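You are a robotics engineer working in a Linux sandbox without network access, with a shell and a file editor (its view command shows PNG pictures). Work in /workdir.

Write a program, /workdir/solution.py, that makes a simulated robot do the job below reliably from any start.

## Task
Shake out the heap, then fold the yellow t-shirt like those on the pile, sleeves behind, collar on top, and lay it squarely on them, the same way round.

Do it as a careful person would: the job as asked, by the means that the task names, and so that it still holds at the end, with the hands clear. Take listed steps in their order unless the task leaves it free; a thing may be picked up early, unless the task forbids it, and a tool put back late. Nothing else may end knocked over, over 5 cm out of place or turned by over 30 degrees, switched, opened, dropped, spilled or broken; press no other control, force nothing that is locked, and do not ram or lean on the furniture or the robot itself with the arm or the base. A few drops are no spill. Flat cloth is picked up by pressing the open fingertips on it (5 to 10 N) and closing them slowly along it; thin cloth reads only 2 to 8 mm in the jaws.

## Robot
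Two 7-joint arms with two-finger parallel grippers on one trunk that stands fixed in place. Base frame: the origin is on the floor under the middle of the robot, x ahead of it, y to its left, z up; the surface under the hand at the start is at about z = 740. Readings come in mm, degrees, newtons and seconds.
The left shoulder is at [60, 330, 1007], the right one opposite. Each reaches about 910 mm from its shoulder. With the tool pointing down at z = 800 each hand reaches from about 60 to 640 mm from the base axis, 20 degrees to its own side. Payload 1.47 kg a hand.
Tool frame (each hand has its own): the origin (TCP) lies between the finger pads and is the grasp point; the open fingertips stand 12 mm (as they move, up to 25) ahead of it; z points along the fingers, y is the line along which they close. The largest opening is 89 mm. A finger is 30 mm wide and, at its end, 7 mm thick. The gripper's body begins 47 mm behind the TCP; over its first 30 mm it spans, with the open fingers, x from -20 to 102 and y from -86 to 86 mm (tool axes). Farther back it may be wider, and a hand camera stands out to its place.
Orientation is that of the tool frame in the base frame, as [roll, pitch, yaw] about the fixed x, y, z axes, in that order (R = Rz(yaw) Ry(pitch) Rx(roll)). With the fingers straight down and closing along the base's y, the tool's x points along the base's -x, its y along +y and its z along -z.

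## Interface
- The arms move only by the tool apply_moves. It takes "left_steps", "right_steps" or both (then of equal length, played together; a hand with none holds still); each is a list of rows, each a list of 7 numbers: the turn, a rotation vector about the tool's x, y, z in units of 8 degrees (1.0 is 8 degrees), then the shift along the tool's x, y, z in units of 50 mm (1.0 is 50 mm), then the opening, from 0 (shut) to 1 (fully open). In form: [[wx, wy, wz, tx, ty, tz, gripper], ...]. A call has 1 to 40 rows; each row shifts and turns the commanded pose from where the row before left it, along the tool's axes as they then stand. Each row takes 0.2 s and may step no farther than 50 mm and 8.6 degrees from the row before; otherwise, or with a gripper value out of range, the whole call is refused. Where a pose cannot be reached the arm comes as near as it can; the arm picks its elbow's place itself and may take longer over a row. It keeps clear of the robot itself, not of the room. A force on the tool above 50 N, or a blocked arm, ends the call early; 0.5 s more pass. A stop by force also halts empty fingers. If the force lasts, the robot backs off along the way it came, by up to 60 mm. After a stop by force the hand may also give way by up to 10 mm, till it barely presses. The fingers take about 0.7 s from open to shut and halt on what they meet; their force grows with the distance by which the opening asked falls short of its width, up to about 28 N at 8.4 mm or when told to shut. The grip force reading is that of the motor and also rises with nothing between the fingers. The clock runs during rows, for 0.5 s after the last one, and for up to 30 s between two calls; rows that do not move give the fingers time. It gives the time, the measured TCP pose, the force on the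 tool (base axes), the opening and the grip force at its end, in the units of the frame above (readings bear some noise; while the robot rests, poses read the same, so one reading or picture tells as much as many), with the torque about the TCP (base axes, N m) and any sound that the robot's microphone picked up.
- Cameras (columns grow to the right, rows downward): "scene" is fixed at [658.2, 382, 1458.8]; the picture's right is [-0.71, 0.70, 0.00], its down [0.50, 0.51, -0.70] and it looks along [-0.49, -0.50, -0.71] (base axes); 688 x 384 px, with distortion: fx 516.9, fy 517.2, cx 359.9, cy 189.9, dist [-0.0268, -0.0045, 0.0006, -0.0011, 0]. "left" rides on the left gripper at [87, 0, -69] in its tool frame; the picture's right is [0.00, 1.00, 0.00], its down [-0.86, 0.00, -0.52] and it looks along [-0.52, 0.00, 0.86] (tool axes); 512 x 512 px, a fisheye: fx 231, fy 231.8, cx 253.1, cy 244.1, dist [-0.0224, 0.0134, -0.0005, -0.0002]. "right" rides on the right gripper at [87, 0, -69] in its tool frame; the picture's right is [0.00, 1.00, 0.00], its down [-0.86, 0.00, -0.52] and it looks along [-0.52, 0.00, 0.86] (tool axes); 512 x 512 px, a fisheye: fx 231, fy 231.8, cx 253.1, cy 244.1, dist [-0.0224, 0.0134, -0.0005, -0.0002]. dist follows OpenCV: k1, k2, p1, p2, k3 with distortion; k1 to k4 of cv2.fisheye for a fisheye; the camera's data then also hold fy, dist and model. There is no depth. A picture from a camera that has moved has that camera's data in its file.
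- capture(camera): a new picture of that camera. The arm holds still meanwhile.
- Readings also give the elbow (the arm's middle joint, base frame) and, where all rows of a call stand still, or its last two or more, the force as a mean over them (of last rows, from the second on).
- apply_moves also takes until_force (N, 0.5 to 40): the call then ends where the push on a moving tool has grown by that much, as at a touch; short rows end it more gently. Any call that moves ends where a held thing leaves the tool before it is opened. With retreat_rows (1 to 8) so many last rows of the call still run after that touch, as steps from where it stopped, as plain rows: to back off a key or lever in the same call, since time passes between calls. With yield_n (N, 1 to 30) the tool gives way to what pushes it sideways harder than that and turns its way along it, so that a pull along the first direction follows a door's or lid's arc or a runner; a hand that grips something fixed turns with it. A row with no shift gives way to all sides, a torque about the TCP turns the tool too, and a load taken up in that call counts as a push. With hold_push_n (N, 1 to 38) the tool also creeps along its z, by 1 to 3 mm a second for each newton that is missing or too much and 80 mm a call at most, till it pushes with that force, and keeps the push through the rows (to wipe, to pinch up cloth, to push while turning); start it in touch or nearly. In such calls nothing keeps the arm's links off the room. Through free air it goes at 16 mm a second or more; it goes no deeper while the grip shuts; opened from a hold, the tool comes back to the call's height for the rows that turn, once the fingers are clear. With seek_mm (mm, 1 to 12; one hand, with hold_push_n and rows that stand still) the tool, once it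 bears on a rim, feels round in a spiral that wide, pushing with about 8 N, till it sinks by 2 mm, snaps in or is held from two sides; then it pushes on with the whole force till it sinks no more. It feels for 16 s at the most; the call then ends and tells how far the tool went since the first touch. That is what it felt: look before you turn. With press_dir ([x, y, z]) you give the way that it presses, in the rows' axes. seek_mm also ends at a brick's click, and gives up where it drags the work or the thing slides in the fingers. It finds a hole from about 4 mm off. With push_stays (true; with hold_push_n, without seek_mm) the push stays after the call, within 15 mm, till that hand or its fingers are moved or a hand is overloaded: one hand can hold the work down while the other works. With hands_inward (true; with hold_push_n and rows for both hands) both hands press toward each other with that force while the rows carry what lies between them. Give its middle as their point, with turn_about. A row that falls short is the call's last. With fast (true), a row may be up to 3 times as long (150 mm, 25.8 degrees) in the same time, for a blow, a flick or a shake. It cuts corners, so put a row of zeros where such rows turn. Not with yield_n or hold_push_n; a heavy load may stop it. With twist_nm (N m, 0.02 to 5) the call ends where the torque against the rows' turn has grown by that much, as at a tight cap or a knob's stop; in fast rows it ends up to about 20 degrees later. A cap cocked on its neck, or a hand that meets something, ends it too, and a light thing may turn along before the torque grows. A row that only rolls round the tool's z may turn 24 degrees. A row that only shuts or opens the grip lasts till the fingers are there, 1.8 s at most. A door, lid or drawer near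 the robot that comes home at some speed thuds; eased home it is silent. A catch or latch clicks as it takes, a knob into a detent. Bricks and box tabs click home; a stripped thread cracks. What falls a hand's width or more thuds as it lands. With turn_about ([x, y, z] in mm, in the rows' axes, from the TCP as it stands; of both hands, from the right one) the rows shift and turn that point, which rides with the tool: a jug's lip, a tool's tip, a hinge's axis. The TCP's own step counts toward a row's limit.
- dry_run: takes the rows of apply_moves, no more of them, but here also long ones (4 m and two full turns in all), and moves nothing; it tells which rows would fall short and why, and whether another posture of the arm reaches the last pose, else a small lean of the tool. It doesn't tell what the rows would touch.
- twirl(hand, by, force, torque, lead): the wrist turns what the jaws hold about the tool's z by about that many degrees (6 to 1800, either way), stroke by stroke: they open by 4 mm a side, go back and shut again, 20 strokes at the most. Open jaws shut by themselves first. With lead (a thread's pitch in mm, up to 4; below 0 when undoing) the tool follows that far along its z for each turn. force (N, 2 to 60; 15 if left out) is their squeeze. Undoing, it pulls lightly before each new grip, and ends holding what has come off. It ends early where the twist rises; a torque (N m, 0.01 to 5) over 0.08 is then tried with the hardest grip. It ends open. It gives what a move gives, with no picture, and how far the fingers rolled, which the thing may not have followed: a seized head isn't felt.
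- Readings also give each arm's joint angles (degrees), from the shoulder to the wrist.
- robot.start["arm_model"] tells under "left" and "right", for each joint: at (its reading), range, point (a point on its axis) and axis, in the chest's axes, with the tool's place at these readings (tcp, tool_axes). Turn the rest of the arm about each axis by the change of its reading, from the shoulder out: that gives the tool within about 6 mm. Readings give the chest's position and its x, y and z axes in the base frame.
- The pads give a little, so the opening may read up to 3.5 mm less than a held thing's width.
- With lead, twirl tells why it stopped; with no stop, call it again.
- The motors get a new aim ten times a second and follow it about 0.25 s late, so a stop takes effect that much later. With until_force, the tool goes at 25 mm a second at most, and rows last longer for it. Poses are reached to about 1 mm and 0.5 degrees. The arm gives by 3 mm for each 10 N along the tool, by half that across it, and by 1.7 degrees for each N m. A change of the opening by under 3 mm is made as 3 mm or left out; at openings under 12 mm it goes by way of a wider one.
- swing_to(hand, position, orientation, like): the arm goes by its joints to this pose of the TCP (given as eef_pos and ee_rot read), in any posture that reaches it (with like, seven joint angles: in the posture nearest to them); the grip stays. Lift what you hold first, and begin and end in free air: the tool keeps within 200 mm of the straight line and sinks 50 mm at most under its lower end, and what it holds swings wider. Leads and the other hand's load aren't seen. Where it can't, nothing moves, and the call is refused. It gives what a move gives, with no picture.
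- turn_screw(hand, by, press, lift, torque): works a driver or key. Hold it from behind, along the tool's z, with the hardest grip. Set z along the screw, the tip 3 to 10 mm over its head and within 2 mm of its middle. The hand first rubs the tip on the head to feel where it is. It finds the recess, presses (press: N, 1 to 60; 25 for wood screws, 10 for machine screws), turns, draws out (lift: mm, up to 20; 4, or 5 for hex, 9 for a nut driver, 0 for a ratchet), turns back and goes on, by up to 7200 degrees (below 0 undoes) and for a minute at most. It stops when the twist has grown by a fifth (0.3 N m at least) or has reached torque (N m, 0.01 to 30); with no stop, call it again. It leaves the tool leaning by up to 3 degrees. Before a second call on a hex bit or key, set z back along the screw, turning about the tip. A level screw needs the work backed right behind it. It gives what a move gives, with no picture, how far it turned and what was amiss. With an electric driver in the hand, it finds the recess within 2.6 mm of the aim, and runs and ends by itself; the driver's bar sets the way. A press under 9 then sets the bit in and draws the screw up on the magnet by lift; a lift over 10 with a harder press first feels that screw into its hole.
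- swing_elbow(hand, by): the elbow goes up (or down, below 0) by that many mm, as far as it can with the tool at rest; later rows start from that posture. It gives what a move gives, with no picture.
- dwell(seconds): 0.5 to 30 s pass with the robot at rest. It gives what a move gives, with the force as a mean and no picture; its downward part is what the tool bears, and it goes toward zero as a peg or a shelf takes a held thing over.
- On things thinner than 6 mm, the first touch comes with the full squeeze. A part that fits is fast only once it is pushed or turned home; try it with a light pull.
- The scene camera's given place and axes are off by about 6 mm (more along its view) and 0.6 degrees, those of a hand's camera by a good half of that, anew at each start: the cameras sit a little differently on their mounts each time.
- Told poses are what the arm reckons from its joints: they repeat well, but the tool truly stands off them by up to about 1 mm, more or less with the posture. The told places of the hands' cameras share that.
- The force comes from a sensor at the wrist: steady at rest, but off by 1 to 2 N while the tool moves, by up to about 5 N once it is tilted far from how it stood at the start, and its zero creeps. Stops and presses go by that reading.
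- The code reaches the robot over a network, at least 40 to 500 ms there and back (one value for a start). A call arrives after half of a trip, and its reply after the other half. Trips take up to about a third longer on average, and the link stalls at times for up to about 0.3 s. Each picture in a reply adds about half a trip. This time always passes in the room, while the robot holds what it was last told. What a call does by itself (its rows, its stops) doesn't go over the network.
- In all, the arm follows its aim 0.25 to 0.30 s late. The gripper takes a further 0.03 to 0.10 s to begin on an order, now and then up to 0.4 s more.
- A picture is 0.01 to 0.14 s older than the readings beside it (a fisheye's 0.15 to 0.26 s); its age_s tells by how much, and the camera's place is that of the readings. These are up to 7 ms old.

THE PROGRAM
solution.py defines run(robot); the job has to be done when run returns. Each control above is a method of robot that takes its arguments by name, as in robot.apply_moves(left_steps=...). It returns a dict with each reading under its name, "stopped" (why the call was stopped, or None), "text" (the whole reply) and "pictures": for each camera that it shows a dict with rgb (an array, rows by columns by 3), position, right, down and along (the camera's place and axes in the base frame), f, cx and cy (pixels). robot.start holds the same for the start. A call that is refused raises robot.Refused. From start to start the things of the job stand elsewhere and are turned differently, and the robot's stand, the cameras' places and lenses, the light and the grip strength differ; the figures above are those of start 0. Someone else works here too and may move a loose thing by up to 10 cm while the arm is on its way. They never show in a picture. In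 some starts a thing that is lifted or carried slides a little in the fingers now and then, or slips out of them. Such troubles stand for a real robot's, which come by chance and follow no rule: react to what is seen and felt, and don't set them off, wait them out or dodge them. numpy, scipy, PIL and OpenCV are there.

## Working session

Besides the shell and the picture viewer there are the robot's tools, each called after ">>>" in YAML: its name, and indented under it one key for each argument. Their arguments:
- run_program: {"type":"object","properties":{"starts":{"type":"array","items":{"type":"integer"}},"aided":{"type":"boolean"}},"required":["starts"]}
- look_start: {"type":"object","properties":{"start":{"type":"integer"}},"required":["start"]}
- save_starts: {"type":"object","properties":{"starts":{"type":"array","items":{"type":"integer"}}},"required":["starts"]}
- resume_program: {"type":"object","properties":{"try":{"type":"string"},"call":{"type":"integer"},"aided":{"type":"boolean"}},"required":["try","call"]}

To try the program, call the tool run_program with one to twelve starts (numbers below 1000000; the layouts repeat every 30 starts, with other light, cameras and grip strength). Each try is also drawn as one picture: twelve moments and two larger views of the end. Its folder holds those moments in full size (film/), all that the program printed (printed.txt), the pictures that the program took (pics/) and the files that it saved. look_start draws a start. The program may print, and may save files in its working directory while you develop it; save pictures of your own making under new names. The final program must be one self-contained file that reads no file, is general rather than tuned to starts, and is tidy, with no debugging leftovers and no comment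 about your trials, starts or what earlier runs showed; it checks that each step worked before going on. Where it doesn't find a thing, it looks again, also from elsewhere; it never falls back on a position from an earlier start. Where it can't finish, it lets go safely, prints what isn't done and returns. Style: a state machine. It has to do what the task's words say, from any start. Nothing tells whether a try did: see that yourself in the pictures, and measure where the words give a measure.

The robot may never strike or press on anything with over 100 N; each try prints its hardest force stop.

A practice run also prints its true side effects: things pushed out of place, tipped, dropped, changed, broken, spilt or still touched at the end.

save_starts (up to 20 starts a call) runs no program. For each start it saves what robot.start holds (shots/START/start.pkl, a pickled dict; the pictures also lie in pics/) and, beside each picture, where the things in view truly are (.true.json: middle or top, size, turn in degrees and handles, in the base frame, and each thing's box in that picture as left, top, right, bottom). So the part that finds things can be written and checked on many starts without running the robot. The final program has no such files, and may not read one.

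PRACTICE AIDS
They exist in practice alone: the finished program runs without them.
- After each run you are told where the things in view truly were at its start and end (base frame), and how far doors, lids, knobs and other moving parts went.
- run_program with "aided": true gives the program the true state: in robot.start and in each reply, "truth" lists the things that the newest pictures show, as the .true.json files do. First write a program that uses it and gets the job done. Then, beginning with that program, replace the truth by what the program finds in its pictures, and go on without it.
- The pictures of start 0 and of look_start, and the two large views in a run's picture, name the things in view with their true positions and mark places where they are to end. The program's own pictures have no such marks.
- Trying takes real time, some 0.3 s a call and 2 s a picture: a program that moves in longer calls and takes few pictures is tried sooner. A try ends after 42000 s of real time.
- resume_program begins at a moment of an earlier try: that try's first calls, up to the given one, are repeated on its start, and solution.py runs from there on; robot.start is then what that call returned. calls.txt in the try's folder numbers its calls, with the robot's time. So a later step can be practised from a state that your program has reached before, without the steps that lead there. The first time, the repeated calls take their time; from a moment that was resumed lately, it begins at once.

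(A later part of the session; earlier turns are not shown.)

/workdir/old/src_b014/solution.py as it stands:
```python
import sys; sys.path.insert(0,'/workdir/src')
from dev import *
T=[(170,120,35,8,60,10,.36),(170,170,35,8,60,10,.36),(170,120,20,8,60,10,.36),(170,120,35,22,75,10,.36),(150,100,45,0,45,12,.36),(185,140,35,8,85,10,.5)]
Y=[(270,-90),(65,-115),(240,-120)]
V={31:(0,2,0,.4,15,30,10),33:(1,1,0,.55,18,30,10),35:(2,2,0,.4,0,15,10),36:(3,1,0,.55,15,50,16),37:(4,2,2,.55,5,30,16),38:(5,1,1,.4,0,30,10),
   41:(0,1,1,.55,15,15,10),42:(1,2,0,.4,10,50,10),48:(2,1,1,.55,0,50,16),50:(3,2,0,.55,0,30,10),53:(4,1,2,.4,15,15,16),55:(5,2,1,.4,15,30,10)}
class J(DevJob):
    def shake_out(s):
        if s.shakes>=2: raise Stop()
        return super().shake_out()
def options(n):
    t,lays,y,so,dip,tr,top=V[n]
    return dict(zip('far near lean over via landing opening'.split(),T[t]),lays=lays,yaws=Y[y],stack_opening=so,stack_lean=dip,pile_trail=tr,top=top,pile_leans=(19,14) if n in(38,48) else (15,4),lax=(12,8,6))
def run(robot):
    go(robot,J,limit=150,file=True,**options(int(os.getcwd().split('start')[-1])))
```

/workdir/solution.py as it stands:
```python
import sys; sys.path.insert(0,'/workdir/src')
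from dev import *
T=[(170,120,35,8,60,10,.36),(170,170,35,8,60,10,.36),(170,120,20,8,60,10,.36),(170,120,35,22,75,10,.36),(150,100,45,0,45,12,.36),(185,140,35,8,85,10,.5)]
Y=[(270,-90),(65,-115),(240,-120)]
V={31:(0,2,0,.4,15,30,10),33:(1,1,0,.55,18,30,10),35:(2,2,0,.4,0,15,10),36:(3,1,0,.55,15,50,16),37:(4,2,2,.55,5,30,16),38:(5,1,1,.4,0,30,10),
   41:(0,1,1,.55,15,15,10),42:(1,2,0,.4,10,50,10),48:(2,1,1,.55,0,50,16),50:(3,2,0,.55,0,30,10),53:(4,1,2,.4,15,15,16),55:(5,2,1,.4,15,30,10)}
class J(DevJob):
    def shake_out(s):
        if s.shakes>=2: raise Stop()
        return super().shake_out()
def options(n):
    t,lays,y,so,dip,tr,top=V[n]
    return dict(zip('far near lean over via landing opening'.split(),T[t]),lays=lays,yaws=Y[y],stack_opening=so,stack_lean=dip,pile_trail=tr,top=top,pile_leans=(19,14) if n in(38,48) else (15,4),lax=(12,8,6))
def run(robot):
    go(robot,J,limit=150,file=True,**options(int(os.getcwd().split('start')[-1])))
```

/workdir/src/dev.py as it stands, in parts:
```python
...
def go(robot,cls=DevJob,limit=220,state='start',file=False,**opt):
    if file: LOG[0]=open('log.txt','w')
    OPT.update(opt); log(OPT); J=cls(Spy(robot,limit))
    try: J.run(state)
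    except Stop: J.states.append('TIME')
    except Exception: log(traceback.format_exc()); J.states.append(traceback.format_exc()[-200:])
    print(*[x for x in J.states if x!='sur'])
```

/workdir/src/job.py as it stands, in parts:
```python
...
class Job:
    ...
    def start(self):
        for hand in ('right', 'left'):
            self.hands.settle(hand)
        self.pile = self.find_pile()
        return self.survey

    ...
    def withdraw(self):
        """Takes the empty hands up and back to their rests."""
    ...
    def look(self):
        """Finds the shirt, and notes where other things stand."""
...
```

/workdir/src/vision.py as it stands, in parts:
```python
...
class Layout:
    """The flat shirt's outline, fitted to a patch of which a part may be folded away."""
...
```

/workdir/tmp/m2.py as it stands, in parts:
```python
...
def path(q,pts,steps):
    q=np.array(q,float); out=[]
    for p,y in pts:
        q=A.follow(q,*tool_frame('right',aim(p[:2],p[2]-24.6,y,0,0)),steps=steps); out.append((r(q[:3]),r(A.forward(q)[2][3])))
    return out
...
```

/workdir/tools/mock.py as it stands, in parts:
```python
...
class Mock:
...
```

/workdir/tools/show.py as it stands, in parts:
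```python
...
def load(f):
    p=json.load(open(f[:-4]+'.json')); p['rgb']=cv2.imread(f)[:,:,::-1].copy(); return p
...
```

```bash
cd /workdir; cat tmp/m4.py; cat tmp/v3.py; cat tools/mock.py
```

```text
import sys,io,contextlib,re; sys.path.insert(0,'tools'); sys.path.insert(0,'.')
from mock import *
import solution
for n in (eval(sys.argv[1]) if len(sys.argv)>1 else solution.V):
    with contextlib.redirect_stdout(io.StringIO()) as f: go(Mock(n%30),solution.J,limit=400,**dict(solution.options(n),snap=0))
    t=f.getvalue(); print(n,t.splitlines()[-1][:200],re.findall(r't=([\d.]+)',t)[-1],*re.findall(r'MARGIN (\[.*?\])',t),*re.findall(r'MISHAP.*|IK.*',t)[:3])
import sys; sys.path.insert(0,'/workdir/tools')
from pics import *
b=sys.argv[1]; ims=[]; S=330
for n in eval(sys.argv[2]):
    C=caps(f'/workdir/runs/{b}_start{n}')
    i=[k for k,c in enumerate(C) if c[0]=='fold_sides']
    if not i: continue
    C=[c for c in C[i[0]-1:] if not(c[0]=='stack' and c[1]=='right') and c[1]!='scene']
    row=[]
    for c in C[:6]:
        if c[0]=='inspect':
            v=View(load(c[2]),PILE_TOP+8); y=v.shirt().centre; row.append(np.ascontiguousarray(draw(v,text=str(n),box=(y[0]-170,y[0]+170,y[1]-170,y[1]+170),size=S)))
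        else: row.append(tile(c,S,box=(190,710,-160,360)))
    row=[cv2.resize(t,(S,S)) for t in row]; row+=[np.zeros((S,S,3),'u1')]*(6-len(row)); ims+=row
sheet(ims,6,'/workdir/tmp/%s.png'%sys.argv[3])
import sys,pickle,json; sys.path.insert(0,'/workdir/src'); sys.path.insert(0,'/workdir/tools')
from dev import *; from show import load
piles={p[0]:p[1:] for p in json.load(open('/workdir/tmp/piles.json'))}
real=View.__init__
def init(s,p,height=TABLE+2):
    s.front=p.get('front')
    if 'polys' not in p: return real(s,p,height)
    s.xy=np.moveaxis(np.indices(s.SHAPE),0,-1)*s.CELL+s.ORIGIN; s.seen=np.ones(s.SHAPE,bool); s.rgb=np.ones(s.SHAPE+(3,),'f4')
    for P,c in p['polys']: cv2.fillPoly(s.rgb,[np.round((np.array(P)-s.ORIGIN)/s.CELL)[:,::-1].astype('i4')],c)
View.__init__=init
Layout.shows_front=lambda s: bool(s.region.view.front)
Y=(.7,.55,.2); G=(.3,.46,.32)
def folded(c,a):
    a=np.array(a); return c+np.array([(111,51),(92,0),(111,-51),(90,-92),(-111,-92),(-111,92),(90,92)])@np.array([a,left_of(a)])
def clipped(c,lo,hi):
    P=along(OUTLINE,2); P=P[(P[:,0]>lo)&(P[:,0]<hi)]; return c+P
def dstate(L,Rr,S=False):
    a,b=SLEEVE*(-1,1),(SLEEVE if S else HEM); P=along(OUTLINE,2); e=unit(b-a); n=left_of(e)*(1 if S else -1)
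    P=P[(P-a)@n>-1]; E=unit(L-Rr); N=-left_of(E)
    return Rr-15*E+((P-a)@e)[:,None]*E+((P-a)@n)[:,None]*N
class Mock:
    class Refused(Exception): pass
    def __init__(s,n,S=False):
        s.start=pickle.load(open(f'/workdir/shots/{n}/start.pkl','rb')); s.n=n; s.t=0; s.S=S
        s.A={h:Arm(s.start['arm_model'][h],np.array([0,0,1007])) for h in HANDS}
        s.q={h:np.array(s.start[h+'_joint angles']) for h in HANDS}; s.c={h:s.A[h].forward(s.q[h])[:2] for h in HANDS}; s.g={h:1 for h in HANDS}
        s.phase=0; s.job=None; s.low=1e9; s.released={}
    def reply(s):
        d=dict(clock=s.t,stopped=None,text='')
        for h in HANDS:
            p,R,P,_=s.A[h].forward(s.q[h])
            d.update({h+'_eef_pos':p,h+'_ee_rot':Rotation.from_matrix(R).as_euler('xyz',True),h+'_wrist_force':[0],h+'_finger_gap':max(3.5,89*s.g[h]),h+'_joint angles':s.q[h]})
        return d
    def swing_to(s,hand,position,orientation,like):
        s.q[hand]=np.array(like); s.c[hand]=s.A[hand].forward(s.q[hand])[:2]; s.t+=1.8; return s.reply()
    def apply_moves(s,fast=False,hold_push_n=None,until_force=None,**k):
        for h in HANDS:
            rows=k.get(h+'_steps'); 
            if not rows: continue
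            if until_force: rows=rows[:-1] or rows
            assert len(rows)<=40; n=len(rows); p,R=s.c[h]; m=3 if fast else 1; assert not(fast and hold_push_n)
            if hold_push_n: p=p-(0,0,4)
            for w in np.array(rows):
                assert np.linalg.norm(w[:3])*8<=8.6*m and np.linalg.norm(w[3:6])<=m and 0<=w[6]<=1,w
                if s.g[h]==0 and w[6]>0: s.released[h]=p[:2]
                p=p+R@w[3:6]*50; R=R@Rotation.from_rotvec(w[:3]*8,degrees=True).as_matrix(); s.q[h]=s.A[h].follow(s.q[h],p,R); s.g[h]=w[6]
                e=np.linalg.norm(s.A[h].forward(s.q[h])[0]-p)
                if e>1: log('   IK',h,e)
            s.c[h]=(p,R)
        s.t+=n*.2+.8; return s.reply()
    def capture(s,camera):
        R='/workdir/runs/'; x,y,hd=piles[s.n]; pile=(folded(np.array([x,y]),toward(hd)),G)
        edge=max((np.array([x,y])+e*115*toward(hd)+110*toward(hd+90))[1] for e in(1,-1)); c=np.clip(edge+235,75,100)
        fr=traceback.extract_stack(); names=[f.name for f in fr]
        def F(lo=-999,hi=999):
            P=along(OUTLINE,2); P=P[(P[:,0]>lo)&(P[:,0]<hi)]; return np.c_[HEM_X+420-P[:,1],c+P[:,0]]
        rect=lambda x0,x1,y0,y1:[(x0,y0),(x1,y0),(x1,y1),(x0,y1)]
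        T=(rect(223,523,362,612),(.9,.75,.5)); K=(rect(563,687,279,435),(.4,.4,.4)); sc=lambda *P,**k:dict(polys=[pile,T,K]+[(p,Y) for p in P],**k)
        if camera=='scene': p=None
        elif 'find_pile' in names: p=dict(polys=[pile])
        elif 'survey' in names:
            s.phase+=1
            if s.phase==1: p=load(R+'010_start%d/pics/005_left.png'%(12+s.n%2)) if os.path.exists(R+'010_start12/pics/005_left.png') else load(sorted(__import__('glob').glob(R+'010_start%d/pics/*_left.png'%(12+s.n%2)))[1])
            elif s.phase==2: p=sc(rect(250,515,c-168,c+168),rect(250,300,c-220,c+220))
            else: p=sc(F(),front=not(s.phase==3 and s.S))
        elif 'late' in names: p=sc(F(-95,95))
        elif 'turn_round' in names: p=sc(rect(242,578,-55,200),rect(200,560,170,260))
        elif 'fold_side' in names: s.sides=getattr(s,'sides',0)+1; p=sc(F(hi=95) if s.sides==1 else F(-95,95))
        elif 'swivel' in names or ('stack' in names and OPT['stack'] in('one','flank')): p=sc(folded(np.array([HEM_X+420-111,c]),(1,0)))
        elif 'stack' in names: p=sc(folded(np.array([410,80]),(-1,0)))
        else: p=dict(polys=[(pile[0],Y)])
        return dict(s.reply(),pictures={camera:p})
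if __name__=='__main__':
    o=eval('dict(%s)'%(sys.argv[2] if len(sys.argv)>2 else ''))
    go(Mock(int(sys.argv[1]),o.get('S')),**o)
```

```bash
cd /workdir; cat runs/014_start31/log.txt | cut -c1-220; ls runs/014_start31 runs/014_start31/pics; cat tmp/piles.json | head -c 1500
```

```text
{'trail': 25, 'taut': 3, 'lays': 2, 'far': 170, 'near': 120, 'lean': 35, 'over': 8, 'via': 60, 'landing': 10, 'opening': 0.36, 'stack_opening': 0.4, 'stack_lean': 15, 'pile_trail': 30, 'top': 10, 'yaws': (270, -90), 'lea
== start
1 sw0 t=4.0 l[377,269,1102] F[0,0,0] g88.8|r[420,-200,1125] F[0,0,0] g88.8 e[16,-320,1301] j[3,-18,13]   
2 sw0 t=8.3 l[390,110,1160] F[0,0,0] g88.8|r[420,-200,1125] F[0,0,0] g88.8 e[16,-320,1301] j[3,-18,13]   
3 cap right
     T [[317, 72, 741], [389, 80, 741], [445, -22, 741], [341, 153, 741], [480, 54, 745]] 0.21 851.0
== survey
4 ap1 t=9.9 l[390,110,1160] F[0,0,0] g32.0|r[420,-200,1125] F[0,0,0] g32.0 e[19,-320,1302] j[3,-18,14] m[194,95,72]  
5 cap left
     T [[317, 72, 741], [389, 80, 741], [445, -22, 741], [341, 153, 741], [480, 54, 745]] 0.21 851.0
   box [400, 72] 51 [171, 227] fill 73
   fit 244 area 284 [252, 150, 286] front False hem False [[7, 8, 1, 0], [0, 0, 0, 0]] folds [([95, 211], 116), None]
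== shake_out
6 ap7 t=12.8 l[336,159,770] F[0,0,0] g31.5|r[451,-28,770] F[0,0,1] g32.0 e[217,-268,1252] j[14,25,23] m[100,98,20]  
7 ap8 t=15.0 l[345,147,767] F[-1,2,6] g2.3|r[451,-13,769] F[0,-2,7] g2.1 e[221,-262,1248] j[16,26,23] m[73,147,22]  
8 ap10 t=18.0 l[480,240,1156] F[0,0,-1] g2.3|r[479,-89,1157] F[0,0,0] g2.1 e[128,-299,1295] j[8,5,24] m[64,115,26]  
9 ap8 t=20.4 l[480,240,1156] F[0,0,0] g2.3|r[479,-89,1156] F[0,0,0] g2.1 e[128,-299,1295] j[8,5,23] m[210,112,74]  
10 ap16 t=24.2 l[480,320,1155] F[0,-2,0] g2.3|r[479,-168,1156] F[0,1,0] g2.1 e[94,-312,1302] j[3,-3,18] m[220,102,82]  
11 ap24 t=29.8 l[283,278,824] F[0,0,0] g2.3|r[280,-130,825] F[0,0,0] g2.1 e[-9,-320,1296] j[14,-21,31] m[285,92,15]  
12 ap2 t=31.0 l[285,278,839] F[0,0,0] g19.1|r[280,-129,839] F[0,0,0] g19.1 e[-21,-324,1293] j[15,-24,30] m[284,91,15]  
== survey
13 ap5 t=33.5 l[390,112,1160] F[0,0,0] g31.5|r[420,-199,1124] F[0,0,0] g32.0 e[18,-321,1302] j[4,-18,13] m[194,85,23]  
14 cap left
     T [[567, 225, 749], [562, -89, 742], [288, -161, 758], [284, 295, 747], [375, 67, 746]] 0.7 767.0
   box [420, 65] -2 [308, 454] fill 74
   fit 756 area 1041 [150, 72, 270] front False hem True [[0, 7, 10, 10], [0, 9, 10, 10]] folds [([139, 173], 145), ([135, 185], 143)]
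== spread
15 ap6 t=36.8 l[553,211,771] F[0,0,0] g31.5|r[549,-70,770] F[0,0,0] g32.0 e[252,-270,1226] j[13,33,16] m[55,97,61]  
16 ap8 t=39.1 l[542,210,767] F[2,0,7] g6.9|r[538,-70,768] F[1,0,5] g5.3 e[247,-270,1231] j[13,32,16] m[55,144,58]  
17 ap10 t=42.1 l[439,240,1251] F[0,0,0] g3.7|r[437,-41,1250] F[0,0,0] g2.3 e[151,-277,1285] j[18,11,25] m[56,121,55]  
18 ap32 t=49.5 l[261,216,773] F[0,0,0] g3.2|r[260,-68,773] F[0,0,0] g2.3 e[83,-291,1301] j[20,-2,33] m[55,115,7]  
19 ap4 t=51.1 l[232,215,787] F[0,0,0] g19.1|r[230,-68,786] F[0,0,0] g19.6 e[46,-304,1303] j[25,-9,35] m[51,110,7]  
== survey
20 ap6 t=53.7 l[388,109,1155] F[0,0,0] g31.5|r[418,-199,1121] F[0,0,0] g32.0 e[13,-306,1300] j[-6,-19,21] m[50,64,19]  
21 sw0 t=55.7 l[390,110,1159] F[0,0,0] g31.5|r[418,-199,1121] F[0,0,0] g32.0 e[13,-306,1300] j[-6,-19,21]   
22 cap left
     T [[237, 229, 757], [256, -79, 756], [585, -135, 741], [531, 290, 741], [654, 75, 742]] 0.94 770.0
   box [449, 71] -1 [433, 428] fill 76
   fit 749 area 1401 [665, 64, 89] front True hem True [[8, 5, 10, 6], [9, 0, 7, 10]] folds [([215, 141], 36), ([207, 125], 30)]
== spread
23 ap6 t=58.3 l[252,210,770] F[0,0,0] g31.5|r[257,-68,768] F[0,0,2] g32.0 e[87,-289,1301] j[20,-1,34] m[44,83,8]  
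24 ap8 t=60.6 l[266,210,768] F[-2,0,8] g2.3|r[271,-67,767] F[-1,0,6] g3.2 e[97,-288,1299] j[18,1,33] m[49,124,8]  
25 ap10 t=63.3 l[442,241,1252] F[0,0,0] g2.3|r[440,-40,1251] F[0,0,0] g2.8 e[158,-273,1282] j[19,13,24] m[47,81,11]  
26 ap32 t=71.2 l[265,215,774] F[0,0,0] g2.3|r[263,-67,774] F[0,0,0] g2.8 e[84,-291,1301] j[20,-2,32] m[52,115,8]  
27 ap4 t=72.8 l[235,214,788] F[0,0,-1] g19.1|r[232,-68,788] F[0,0,0] g19.6 e[45,-305,1303] j[25,-9,34] m[49,110,8]  
== survey
28 ap6 t=75.0 l[390,110,1156] F[0,0,0] g32.0|r[423,-201,1123] F[0,0,0] g31.5 e[18,-307,1301] j[-6,-18,21] m[46,64,18]  
29 cap left
     T [[251, 232, 745], [235, -73, 752], [529, -102, 741], [551, 253, 741], [662, 48, 742]] 0.92 774.0
   box [457, 71] -7 [436, 389] fill 82
   fit 818 area 1387 [675, 40, 85] front True hem True [[8, 0, 10, 4], [5, 0, 10, 10]] folds [([205, 136], 18), ([185, 152], 18)]
== fold_sides
   crease 1 [93, 93]
30 ap7 t=77.8 l[641,138,768] F[1,0,2] g32.4|r[271,172,769] F[-2,0,6] g31.5 e[224,-191,1213] j[31,38,39] m[31,112,58]  
31 ap8 t=80.1 l[641,125,768] F[0,2,7] g5.5|r[270,158,769] F[0,1,7] g2.3 e[220,-199,1221] j[30,36,39] m[65,215,68]  
32 ap14 t=84.3 l[637,86,816] F[0,0,0] g3.7|r[265,118,817] F[0,0,-1] g2.3 e[216,-132,1166] j[45,49,37] m[26,176,64]  
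snap
33 cap left
     T [[241, 92, 742], [244, -65, 751], [532, -105, 741], [560, 29, 741], [669, 45, 742]] 0.57 805.0
34 ap4 t=85.9 l[642,145,767] F[0,0,0] g3.7|r[270,178,767] F[-1,0,0] g2.3 e[198,-78,1086] j[56,66,32] m[48,297,52]  
35 ap3 t=87.3 l[645,168,780] F[0,0,0] g19.6|r[271,198,782] F[-1,0,0] g19.6 e[194,-80,1096] j[56,64,32] m[46,336,52]  
36 ap6 t=90.1 l[390,111,1156] F[0,0,0] g31.5|r[422,-201,1122] F[0,0,0] g31.5 e[19,-312,1301] j[-3,-18,18] m[30,96,57]  
37 sw0 t=92.1 l[390,110,1160] F[0,0,0] g31.5|r[422,-201,1122] F[0,0,0] g31.5 e[19,-312,1301] j[-3,-18,18]   
38 cap left
     T [[240, 110, 742], [241, -67, 751], [532, -104, 741], [557, 31, 741], [668, 52, 742]] 0.71 773.0
   box [454, 31] -12 [443, 292] fill 82
   fit 524 area 1065 [678, 52, 86] front True hem False [[2, 0, 0, 2], [3, 0, 10, 10]] folds [([85, 81], 2), ([196, 149], 20)]
   crease -1 [93, 93]
39 ap6 t=94.3 l[270,-10,770] F[0,0,0] g31.5|r[640,-40,768] F[0,0,5] g31.5 e[307,-254,1155] j[13,50,19] m[119,105,37]  
40 ap8 t=96.7 l[272,2,769] F[0,-1,6] g2.3|r[642,-26,768] F[-1,-2,8] g2.8 e[309,-247,1148] j[15,52,19] m[160,161,35]  
41 ap14 t=100.9 l[273,42,817] F[0,0,0] g2.3|r[646,13,816] F[0,0,1] g2.8 e[312,-329,1165] j[-8,50,40] m[121,84,33]  
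snap
42 cap right
     T [[249, 106, 742], [262, 60, 743], [598, 89, 753], [557, 31, 741], [669, 58, 742]] 0.39 807.0
43 ap4 t=102.6 l[269,-18,767] F[0,0,1] g2.3|r[640,-47,767] F[0,0,2] g2.8 e[316,-363,1155] j[-15,52,40] m[154,50,61]  
44 ap3 t=104.0 l[266,-40,780] F[0,0,0] g19.6|r[639,-68,780] F[-1,0,1] g19.6 e[307,-376,1166] j[-19,50,42] m[148,37,66]  
45 ap5 t=106.5 l[390,112,1156] F[0,0,0] g31.5|r[421,-200,1121] F[0,0,0] g32.0 e[7,-241,1286] j[-38,-26,44] m[106,28,67]  
46 sw0 t=108.8 l[390,112,1156] F[0,0,0] g31.5|r[420,-200,1124] F[0,0,0] g32.0 e[17,-316,1301] j[1,-18,16]   
47 cap left
     T [[248, 105, 742], [257, 32, 745], [597, 84, 753], [556, 29, 741], [666, 46, 742]] 0.51 771.0
   box [464, 62] -4 [428, 185] fill 96
   fit 280 area 759 [673, 46, 86] front True hem False [[2, 0, 0, 7], [2, 0, 0, 6]] folds [([88, 96], 3), ([86, 87], 2)]
== stack
48 cap right
     T [[248, 105, 742], [257, 32, 745], [597, 84, 753], [556, 29, 741], [666, 46, 742]] 0.51 771.0
49 ap6 t=111.3 l[460,144,770] F[0,0,0] g34.7|r[449,-8,775] F[0,0,0] g35.2 e[216,-258,1251] j[18,26,22] m[18,99,44]  
50 ap8 t=119.2 l[461,142,769] F[0,0,7] g8.1|r[450,-7,770] F[-1,-1,7] g6.9 e[219,-257,1248] j[18,26,22] m[18,156,44]  
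51 ap19 t=123.8 l[550,-236,1034] F[0,0,-1] g5.3|r[541,-392,1039] F[0,0,0] g6.9 e[118,-336,1299] j[-8,1,3] m[17,79,44]  
snap
52 cap scene
     T [[544, -275, 812], [522, -365, 827], [558, -301, 875], [526, -339, 872], [565, -323, 813]] 0.11 1032.0
   MARGIN [22, 80, 3]   (16, 'left', [67, 25, 0, 117, -21, 18, 172])
53 ap16 t=127.9 l[292,-218,814] F[2,1,4] g5.3|r[290,-372,818] F[2,-1,8] g6.9 e[-24,-316,1292] j[-9,-27,0] m[22,80,3]  
54 ap3 t=130.8 l[279,-216,824] F[0,0,0] g26.9|r[276,-371,827] F[0,0,0] g26.9 e[-22,-317,1293] j[-9,-26,0] m[26,96,7]  
== inspect
55 ap6 t=133.3 l[389,110,1157] F[0,0,0] g33.1|r[420,-201,1121] F[0,0,0] g30.8 e[9,-285,1297] j[-19,-21,30] m[39,98,11]  
56 sw0 t=134.5 l[389,110,1156] F[0,0,0] g33.1|r[420,-200,1125] F[0,0,0] g30.8 e[17,-317,1301] j[1,-18,15]   
57 sw0 t=136.0 l[390,110,1160] F[0,0,0] g33.1|r[420,-200,1125] F[0,0,0] g30.8 e[17,-317,1301] j[1,-18,15]   
58 cap right
     T [[488, -264, 786], [448, -361, 796], [433, -291, 803], [417, -331, 797], [485, -324, 783]] 0.29 820.0
   RESULT off [-8, -1] turn 0 size [227, 215] pile [219, 182]
59 cap scene
     T [[488, -264, 786], [448, -361, 796], [433, -291, 803], [417, -331, 797], [485, -324, 783]] 0.29 820.0
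runs/014_start31:
calls.txt
film
film.png
log.txt
pics
printed.txt
solution.py

runs/014_start31/pics:
000_left.json
000_left.png
000_right.json
000_right.png
000_scene.json
000_scene.png
004_right.json
004_right.png
006_left.json
006_left.png
018_left.json
018_left.png
030_left.json
030_left.png
039_left.json
039_left.png
045_left.json
045_left.png
051_left.json
051_left.png
056_right.json
056_right.png
063_left.json
063_left.png
064_right.json
064_right.png
069_scene.json
069_scene.png
076_right.json
076_right.png
077_scene.json
077_scene.png
[[0, 388.0, -350.0, 12.0], [1, 393.0, -307.0, -6.0], [2, 371.0, -393.0, 6.0], [3, 401.0, -233.0, -9.0], [4, 388.0, -230.0, 19.0], [5, 364.0, -243.0, -16.0], [6, 401.0, -277.0, -12.0], [7, 339.0, -279.0, 8.0], [8, 352.0, -363.0, -9.0], [9, 385.0, -245.0, 13.0], [10, 361.0, -394.0, -3.0], [11, 392.0, -305.0, 5.0], [12, 370.0, -237.0, -14.0], [13, 397.0, -242.0, -30.0], [14, 379.0, -296.0, -12.0], [15, 398.0, -346.0, 9.0], [16, 395.0, -367.0, 9.0], [17, 371.0, -333.0, 21.0], [18, 359.0, -386.0, 1.0], [19, 371.0, -354.0, -17.0], [20, 351.0, -287.0, -8.0], [21, 393.0, -358.0, 22.0], [22, 385.0, -344.0, 23.0], [23, 384.0, -230.0, 4.0], [24, 398.0, -311.0, -18.0], [25, 393.0, -301.0, 32.0], [26, 364.0, -285.0, -22.0], [27, 343.0, -223.0, -11.0], [28, 409.0, -247.0, 5.0], [29, 404.0, -318.0, 17.0]]
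```

```bash
cd /workdir; python tmp/v3.py 014 "(31,33,35,50)" a; echo ok
```

```text
ok
```

View /workdir/runs/014_start31/film.png

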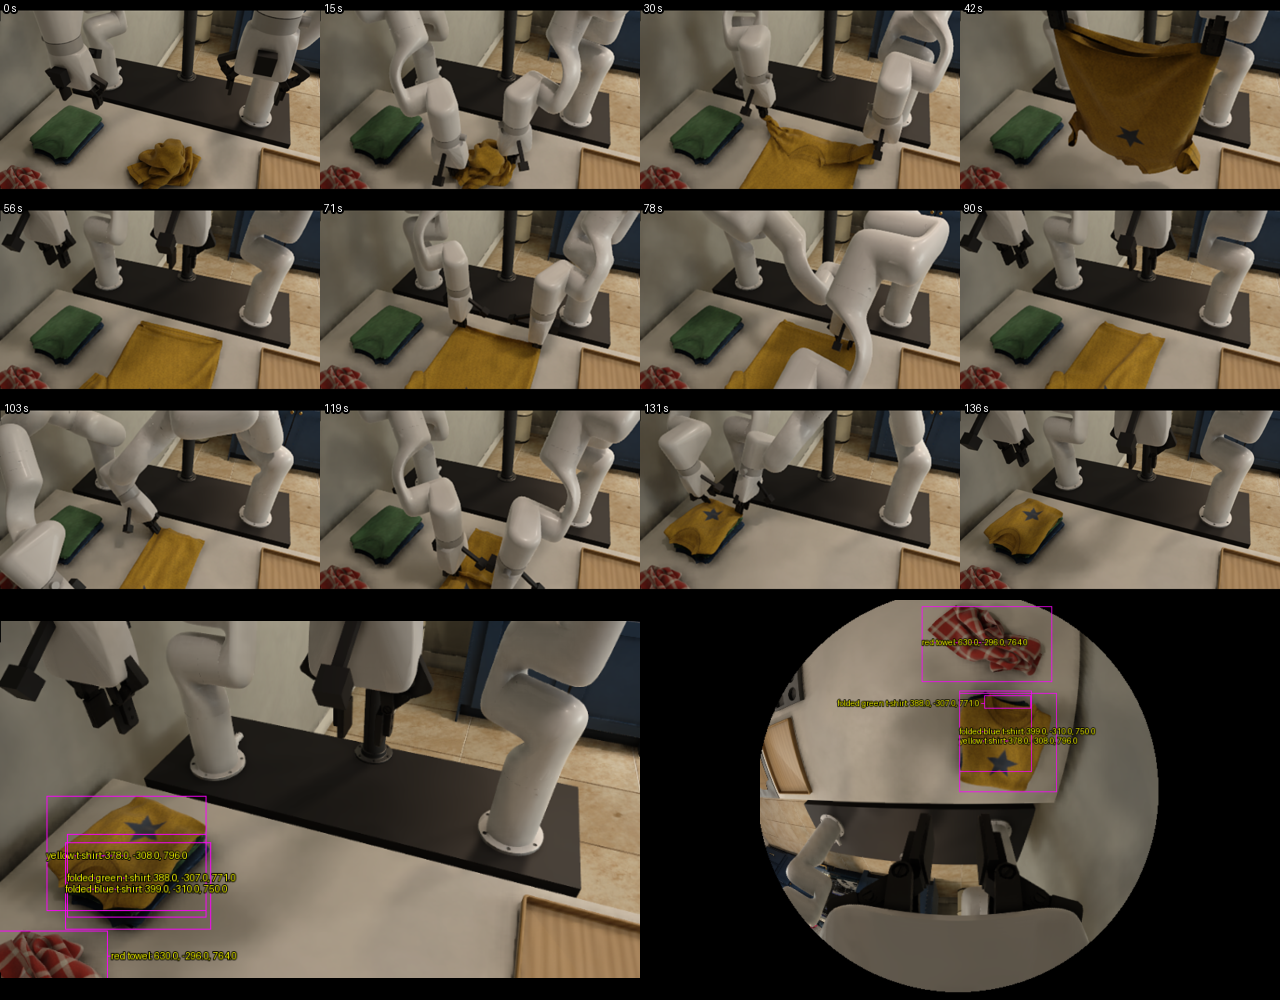

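View /workdir/tmp/a.png

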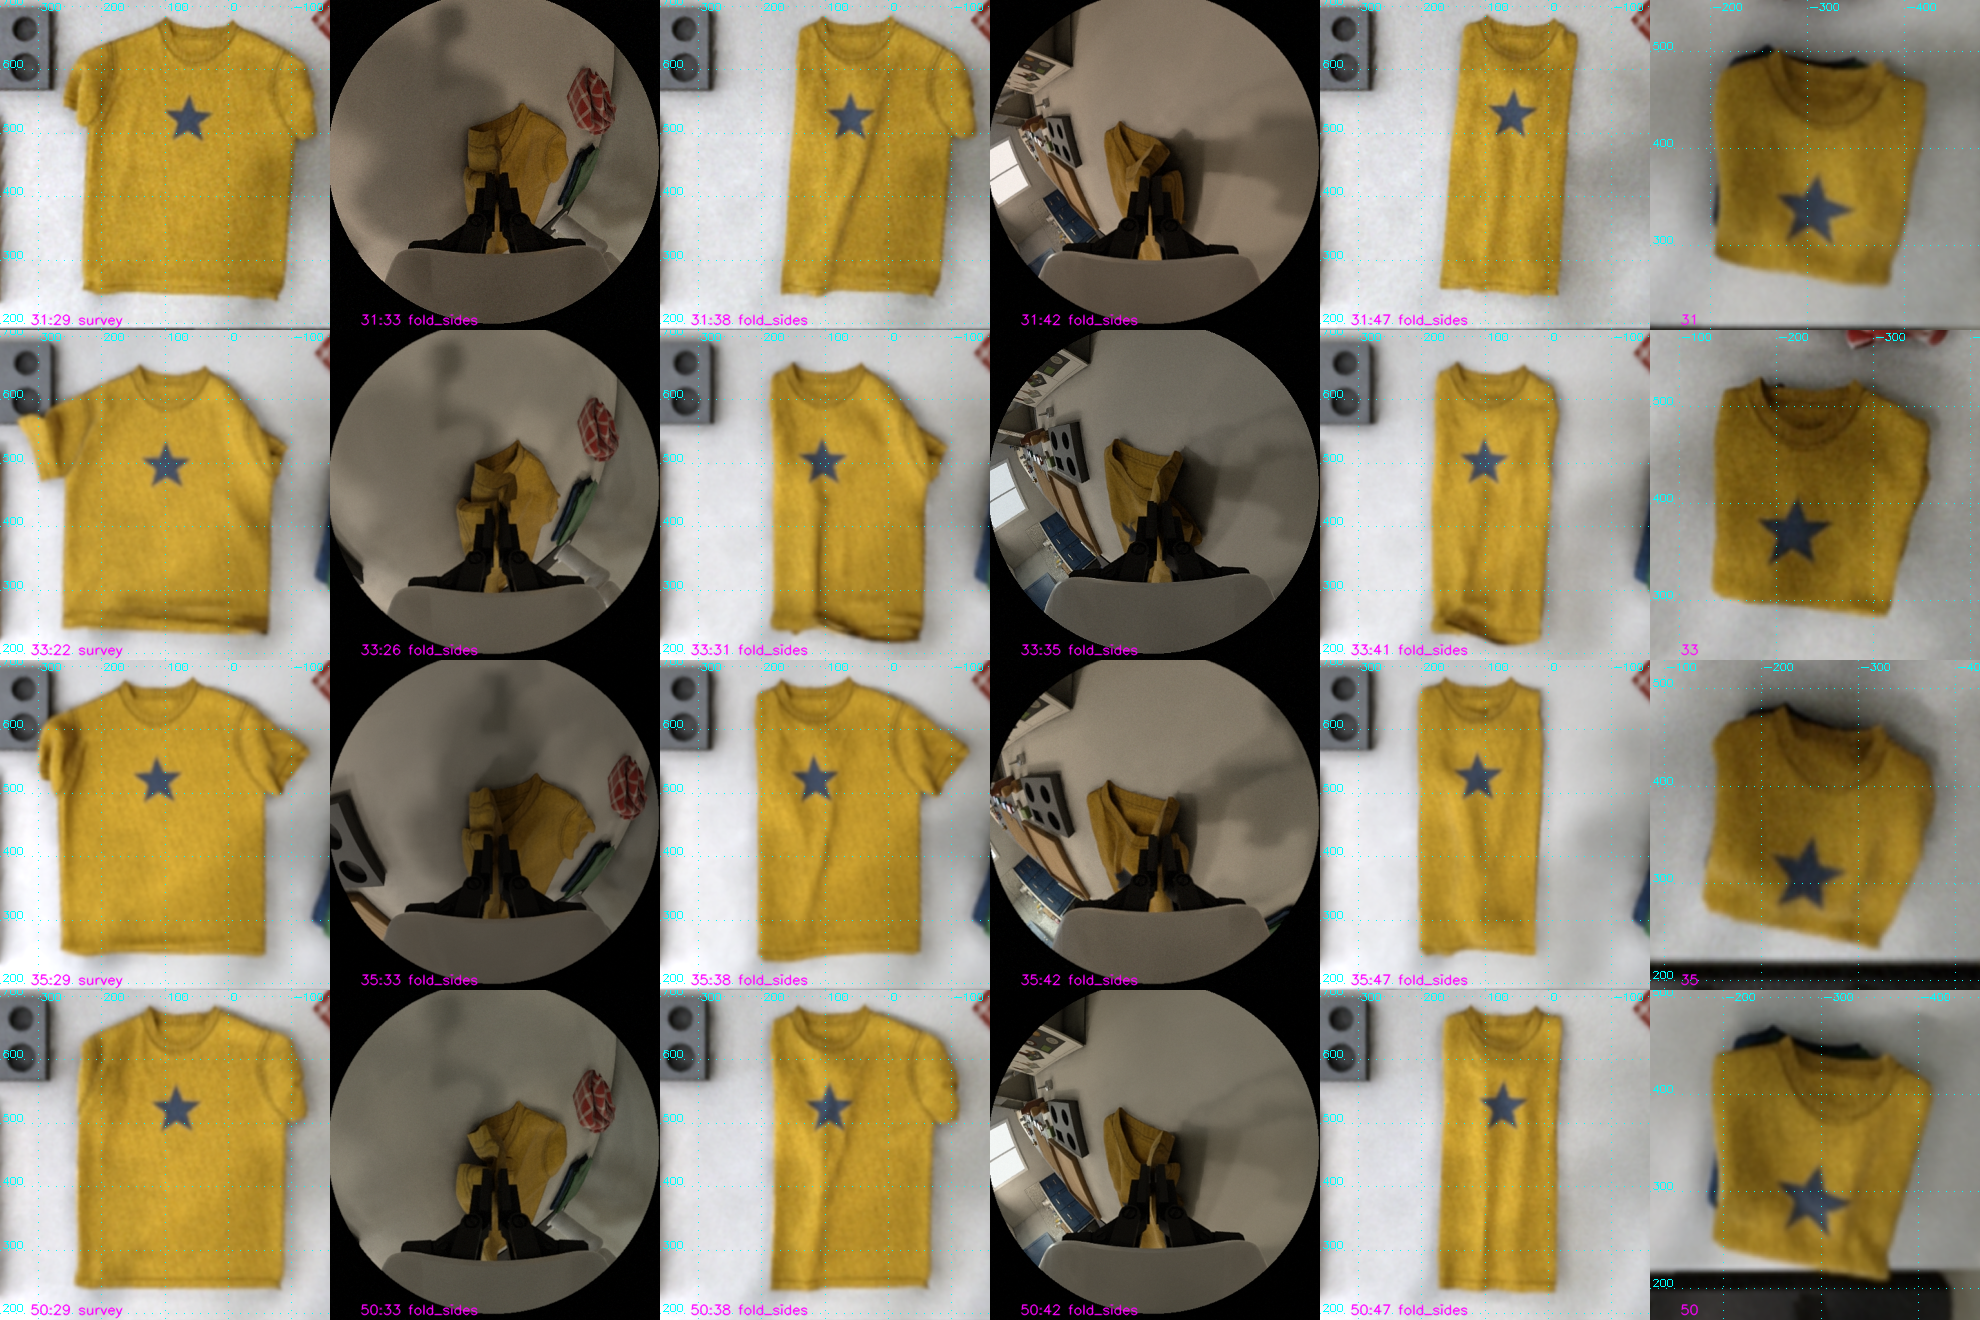

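```bash
cd /workdir; python - <<'E'
import json,glob
f=sorted(glob.glob('shots/0/pics/*right*true.json'))[0]
d=json.load(open(f)); 
for t in (d if isinstance(d,list) else d.get('things',d)): print(json.dumps(t)[:700])
E
cat runs/014_start31/printed.txt | head -20; cat runs/014_start31/pics/076_right.json; cat tmp/t5.py; cat tools/pics.py; cat tmp/m3.py
```

```text
{"name": "yellow t-shirt", "centre": [390.0, 58.0, 772.0], "corners": [[291.0, 102.0, 742.0], [461.0, -41.0, 744.0], [491.0, 7.0, 744.0], [342.0, 175.0, 748.0]], "top_z": 851.0, "own_corners": [[469.0, 63.0, 741.0], [397.0, 54.0, 741.0], [341.0, 156.0, 741.0], [445.0, -19.0, 741.0]], "lies_open": 0.21, "neck": [306.0, 80.0, 745.0], "box": [286, 124, 400, 228]}
{"name": "folded green t-shirt", "centre": [388.0, -350.0, 771.0], "size": [189.0, 229.0, 21.0], "yaw": -78.0, "tilt": 0, "foot_top_z": [761.0, 782.0], "box": [77, 115, 192, 240]}
{"name": "folded blue t-shirt", "centre": [398.0, -338.0, 750.0], "size": [189.0, 229.0, 21.0], "yaw": -81.0, "tilt": 0, "foot_top_z": [738.0, 762.0], "box": [138, 118, 197, 236]}
{"name": "bamboo tray", "centre": [373.0, 487.0, 751.0], "size": [250.0, 300.0, 22.0], "yaw": -90.0, "tilt": 0, "foot_top_z": [740.0, 762.0], "box": [412, 110, 513, 243]}
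{"name": "stone caddy", "centre": [624.0, 357.0, 751.0], "size": [156.0, 123.0, 22.0], "yaw": -90.0, "tilt": 0, "foot_top_z": [740.0, 762.0], "box": [390, 250, 445, 293]}
sta so spr spr fs sta ins RESULT off [-8, -1] turn 0 size [227, 215] pile [219, 182]
{"position": [505.6, -200.0, 1194.1], "right": [-0.004, -1.0, -0.0029], "down": [-0.8535, 0.0019, 0.5212], "along": [-0.5211, 0.0046, -0.8535], "f": 231.0, "cx": 253.1, "cy": 244.1, "fy": 231.8, "dist": [-0.0224, 0.0134, -0.0005, -0.0002], "model": "fisheye", "age_s": 0.169}import re,numpy as np
for n in (31,33,35,36,37,38,41,42,48,50,55):
    L=open(f'/workdir/runs/014_start{n}/log.txt').read(); s=L[L.index('== stack'):]
    T=[np.array(eval(x)) for x in re.findall(r'T (\[\[.*\]\])',s)]
    mv=re.findall(r'\d+ ap\d+ t=(\S+) l(\[.*?\]) F\S+ g(\S+)\|r(\[.*?\]) F\S+ g(\S+)',s)
    m=[x for x in mv if eval(x[1])[2]>1000][0]; l,r_=np.array(eval(m[1])),np.array(eval(m[3])); c=(l+r_)/2; e=(l-r_)[:2]/np.linalg.norm((l-r_)[:2]); a=np.array([e[1],-e[0]])
    f=lambda P,c,a,e:[(int((p-c)[:2]@a),int((p-c)[:2]@e),int(p[2]-c[2])) for p in P]
    print(n,'pinch',[(x[0],x[2],x[4]) for x in mv[:2]],'span',int(np.linalg.norm(l-r_)),re.findall(r'box .*',L)[-1])
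    print('   flat',f(T[0],np.r_[T[0][4][:2],740],np.array([1,0]),np.array([0,1]))[:4])
    print('   hang',f(T[1],c,a,e))
"""pictures by call number of a dev run"""
import sys,glob,json,re; sys.path.insert(0,'/workdir/tools')
from show import *
from vision import *
def caps(run):
    """list of (state, camera, file) for each capture"""
    import os
    f=run+'/log.txt' if os.path.exists(run+'/log.txt') else run+'/printed.txt'
    files=[x for x in sorted(glob.glob(run+'/pics/*.png')) if '/000_' not in x]; out=[]; st=''
    for l in open(f):
        if l.startswith('== '): st=l[3:].strip()
        m=re.match(r'(\d+) cap (\w+)',l)
        if m and len(out)<len(files): out.append((st,'snap' if prev=='snap' and m[2]!='scene' else m[2],files[len(out)],int(m[1])))
        prev=l.strip()
    return out
def tile(c,size=400,box=(130,770,-200,440),crop=None):
    st,cam,f,n=c; p=load(f); label='%s:%d %s'%(f.split('/')[-3].split('start')[-1],n,st)
    if cam=='snap' and not crop: crop=(0,0,512,512)
    if cam=='scene' or crop:
        im=p['rgb'][:,:,::-1]
        im=im[:,152:536] if crop is None else im[crop[1]:crop[3],crop[0]:crop[2]]
        im=cv2.resize(im,(int(size*(box[3]-box[2])/(box[1]-box[0])),size),interpolation=cv2.INTER_CUBIC); cv2.putText(im,label,(30,size-6),0,.45,(255,0,255),1,cv2.LINE_AA); return im
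    return np.ascontiguousarray(draw(View(p),text=label,box=box,size=size))
import sys,io,contextlib,re; sys.path.insert(0,'tools')
from mock import *
class J(DevJob):
    def __init__(s,robot):
        Job.__init__(s,robot); s.spy=robot; s.states=[]; m=s.hands.margin
        def margin(path):
            v=m(path); names=[f.name for f in traceback.extract_stack()]
            if 'move' not in names: return v
            st=[x for x in names if x in('survey','shake_out','turn_round','spread','fold_side','fold_in_half','swivel','stack','inspect','late')][0]
            if st=='late': return v+1000
            if 'withdraw' in names: st='w_'+st[:6]
            LG[st]=np.minimum(LG.get(st,1e9),v); return v+1000
        s.hands.margin=margin
    def inspect(s): s.withdraw()
    def late(s):
        s.start(); s.layout=Layout(s.look(),np.array([653,80]),90); return s.stack
BASE=dict(OPT)
for o in eval(sys.argv[1]):
    LG={}; ik=0; OPT.update(BASE)
    for n in eval(sys.argv[2]):
        with contextlib.redirect_stdout(io.StringIO()) as f: go(Mock(n,o.get('S')),J,limit=400,state=sys.argv[3],snap=0,**o)
        if 'Traceback' in f.getvalue(): print(f.getvalue()[-500:])
        ik=max([ik]+[float(x) for x in re.findall(r'IK \w+ ([\d.]+)',f.getvalue())])
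    print(o,str({k:r(v) for k,v in LG.items()}).replace("'",'').replace(', ',','),'ik',round(ik,1),flush=True)
```

```bash
cd /workdir; python - <<'E'
import pickle
s=pickle.load(open('shots/0/start.pkl','rb'))
for h in('left','right'): print(h,s['arm_model'][h]['range'])
E
python tmp/m3.py "[dict(yaws=(270,-270),leans=(5,5),toe=0),dict(yaws=(90,-270),leans=(10,10),toe=0),dict(yaws=(90,-270),leans=(10,10),toe=12),dict(yaws=(270,-90),leans=(15,4),toe=0),dict(yaws=(270,-90),leans=(15,4),toe=12)]" "(2,13,21,25,27,28)" late
cat > tmp/m5.py <<'E'
import sys,io,contextlib,re; sys.path.insert(0,'tools')
from mock import *
class J(DevJob):
    def inspect(s): s.withdraw()
    def late(s):
        s.start(); s.layout=Layout(s.look(),np.array([653,80]),90); return s.stack
go(Mock(int(sys.argv[1])),J,limit=400,state='late',snap=0,lax=999,**eval('dict(%s)'%sys.argv[2]))
E
python tmp/m5.py 21 "yaws=(90,-270),leans=(10,10),toe=0" | cut -c1-200
```

```text
left [[-175.0, 175.0], [-116.0, 118.0], [-175.0, 175.0], [-3.0, 181.0], [-175.0, 175.0], [-95.0, 178.0], [-175.0, 175.0]]
right [[-175.0, 175.0], [-116.0, 118.0], [-175.0, 175.0], [-3.0, 181.0], [-175.0, 175.0], [-95.0, 178.0], [-175.0, 175.0]]
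{'yaws': (270, -270), 'leans': (5, 5), 'toe': 0} {stack: [15,-77,-28],w_inspec: [28,-64,-26]} ik 0
{'yaws': (90, -270), 'leans': (10, 10), 'toe': 0} {stack: [-12,-71,10],w_inspec: [-3,-58,20]} ik 0
{'yaws': (90, -270), 'leans': (10, 10), 'toe': 12} {stack: [-12,-75,10],w_inspec: [-3,-58,20]} ik 0
{'yaws': (270, -90), 'leans': (15, 4), 'toe': 0} {stack: [15,-10,-33],w_inspec: [22,-4,-30]} ik 0
{'yaws': (270, -90), 'leans': (15, 4), 'toe': 12} {stack: [15,-45,-35],w_inspec: [22,-4,-32]} ik 0
{'trail': 25, 'taut': 3, 'lays': 2, 'far': 170, 'near': 120, 'lean': 35, 'over': 14, 'via': 65, 'landing': 10, 'opening': 0.36, 'creases': (90, 90), 'stack_opening': 0.55, 'stack_lean': 0, 'pile_trail
== late
1 sw0 t=1.8 l[392,246,1109] F[0] g89.0|r[420,-200,1125] F[0] g89.0 e0 j[1,-18,15]   
2 sw0 t=3.6 l[390,110,1160] F[0] g89.0|r[420,-200,1125] F[0] g89.0 e0 j[1,-18,15]   
3 cap right
4 ap1 t=4.6 l[390,110,1160] F[0] g32.0|r[420,-200,1125] F[0] g32.0 e0 j[1,-18,15] m[194,98,72]  
5 cap left
   box [441, 74] 1 [416, 193] fill 97
== stack
6 cap right
   MARGIN [5, 106, 20] (4, 9, 3, [424, 82, 929, 26], [403, 16, 927, 38])  
7 ap6 t=6.6 l[424,155,774] F[0] g49.0|r[425,2,774] F[0] g49.0 e0 j[16,30,31] m[5,106,20]  
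   MARGIN [5, 162, 20] (1, 9, 4, [424, 82, 860, 26], [447, 17, 858, 38])  
8 ap11 t=9.6 l[426,155,770] F[0] g3.5|r[427,2,770] F[0] g3.5 e0 j[16,30,30] m[5,162,20]  
   MARGIN [6, 136, 22] (1, 9, 3, [427, 82, 878, 26], [405, 16, 875, 38])  
9 ap8 t=12.0 l[426,157,995] F[0] g3.5|r[428,0,995] F[0] g3.5 e0 j[11,11,37] m[6,136,22]  
   MARGIN [8, 52, 40] (2, 9, 3, [444, 21, 1112, 26], [427, -49, 1110, 38])  
10 ap12 t=15.2 l[501,-223,1042] F[0] g3.5|r[561,-370,1042] F[0] g3.5 e0 j[-14,1,14] m[8,52,40]  
   MARGIN [8, -40, 14] (15, 9, 4, [302, -384, 904, 26], [348, -440, 902, 38]) (15, 9, [13, -307, 1300], [-25, -20, 1, 167, -15, 26, 58]) 
11 ap15 t=19.0 l[274,-316,818] F[0] g3.5|r[333,-461,818] F[0] g3.5 e0 j[-25,-20,1] m[8,-40,14]  
   MARGIN [8, -45, 13] (1, 9, 3, [302, -384, 904, 26], [307, -456, 902, 38]) (3, 9, [-12, -298, 1294], [-24, -26, 0, 168, -14, 31, 55]) 
12 ap3 t=20.4 l[263,-321,832] F[0] g26.7|r[322,-466,832] F[0] g26.7 e0 j[-24,-26,0] m[8,-45,13]  
== inspect
   MARGIN [23, -33, 20]  (1, 9, [-19, -299, 1292], [-21, -27, 1, 161, -9, 45, 55]) 
   MARGIN [23, -33, 20]  (1, 9, [-19, -299, 1292], [-21, -27, 1, 161, -9, 45, 55]) 
13 ap6 t=22.4 l[390,110,1160] F[0] g32.0|r[420,-200,1125] F[0] g32.0 e0 j[6,-18,11] m[23,-33,20]  
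14 sw0 t=24.2 l[390,110,1160] F[0] g32.0|r[420,-200,1125] F[0] g32.0 e0 j[6,-18,11]   
lat sta ins
```

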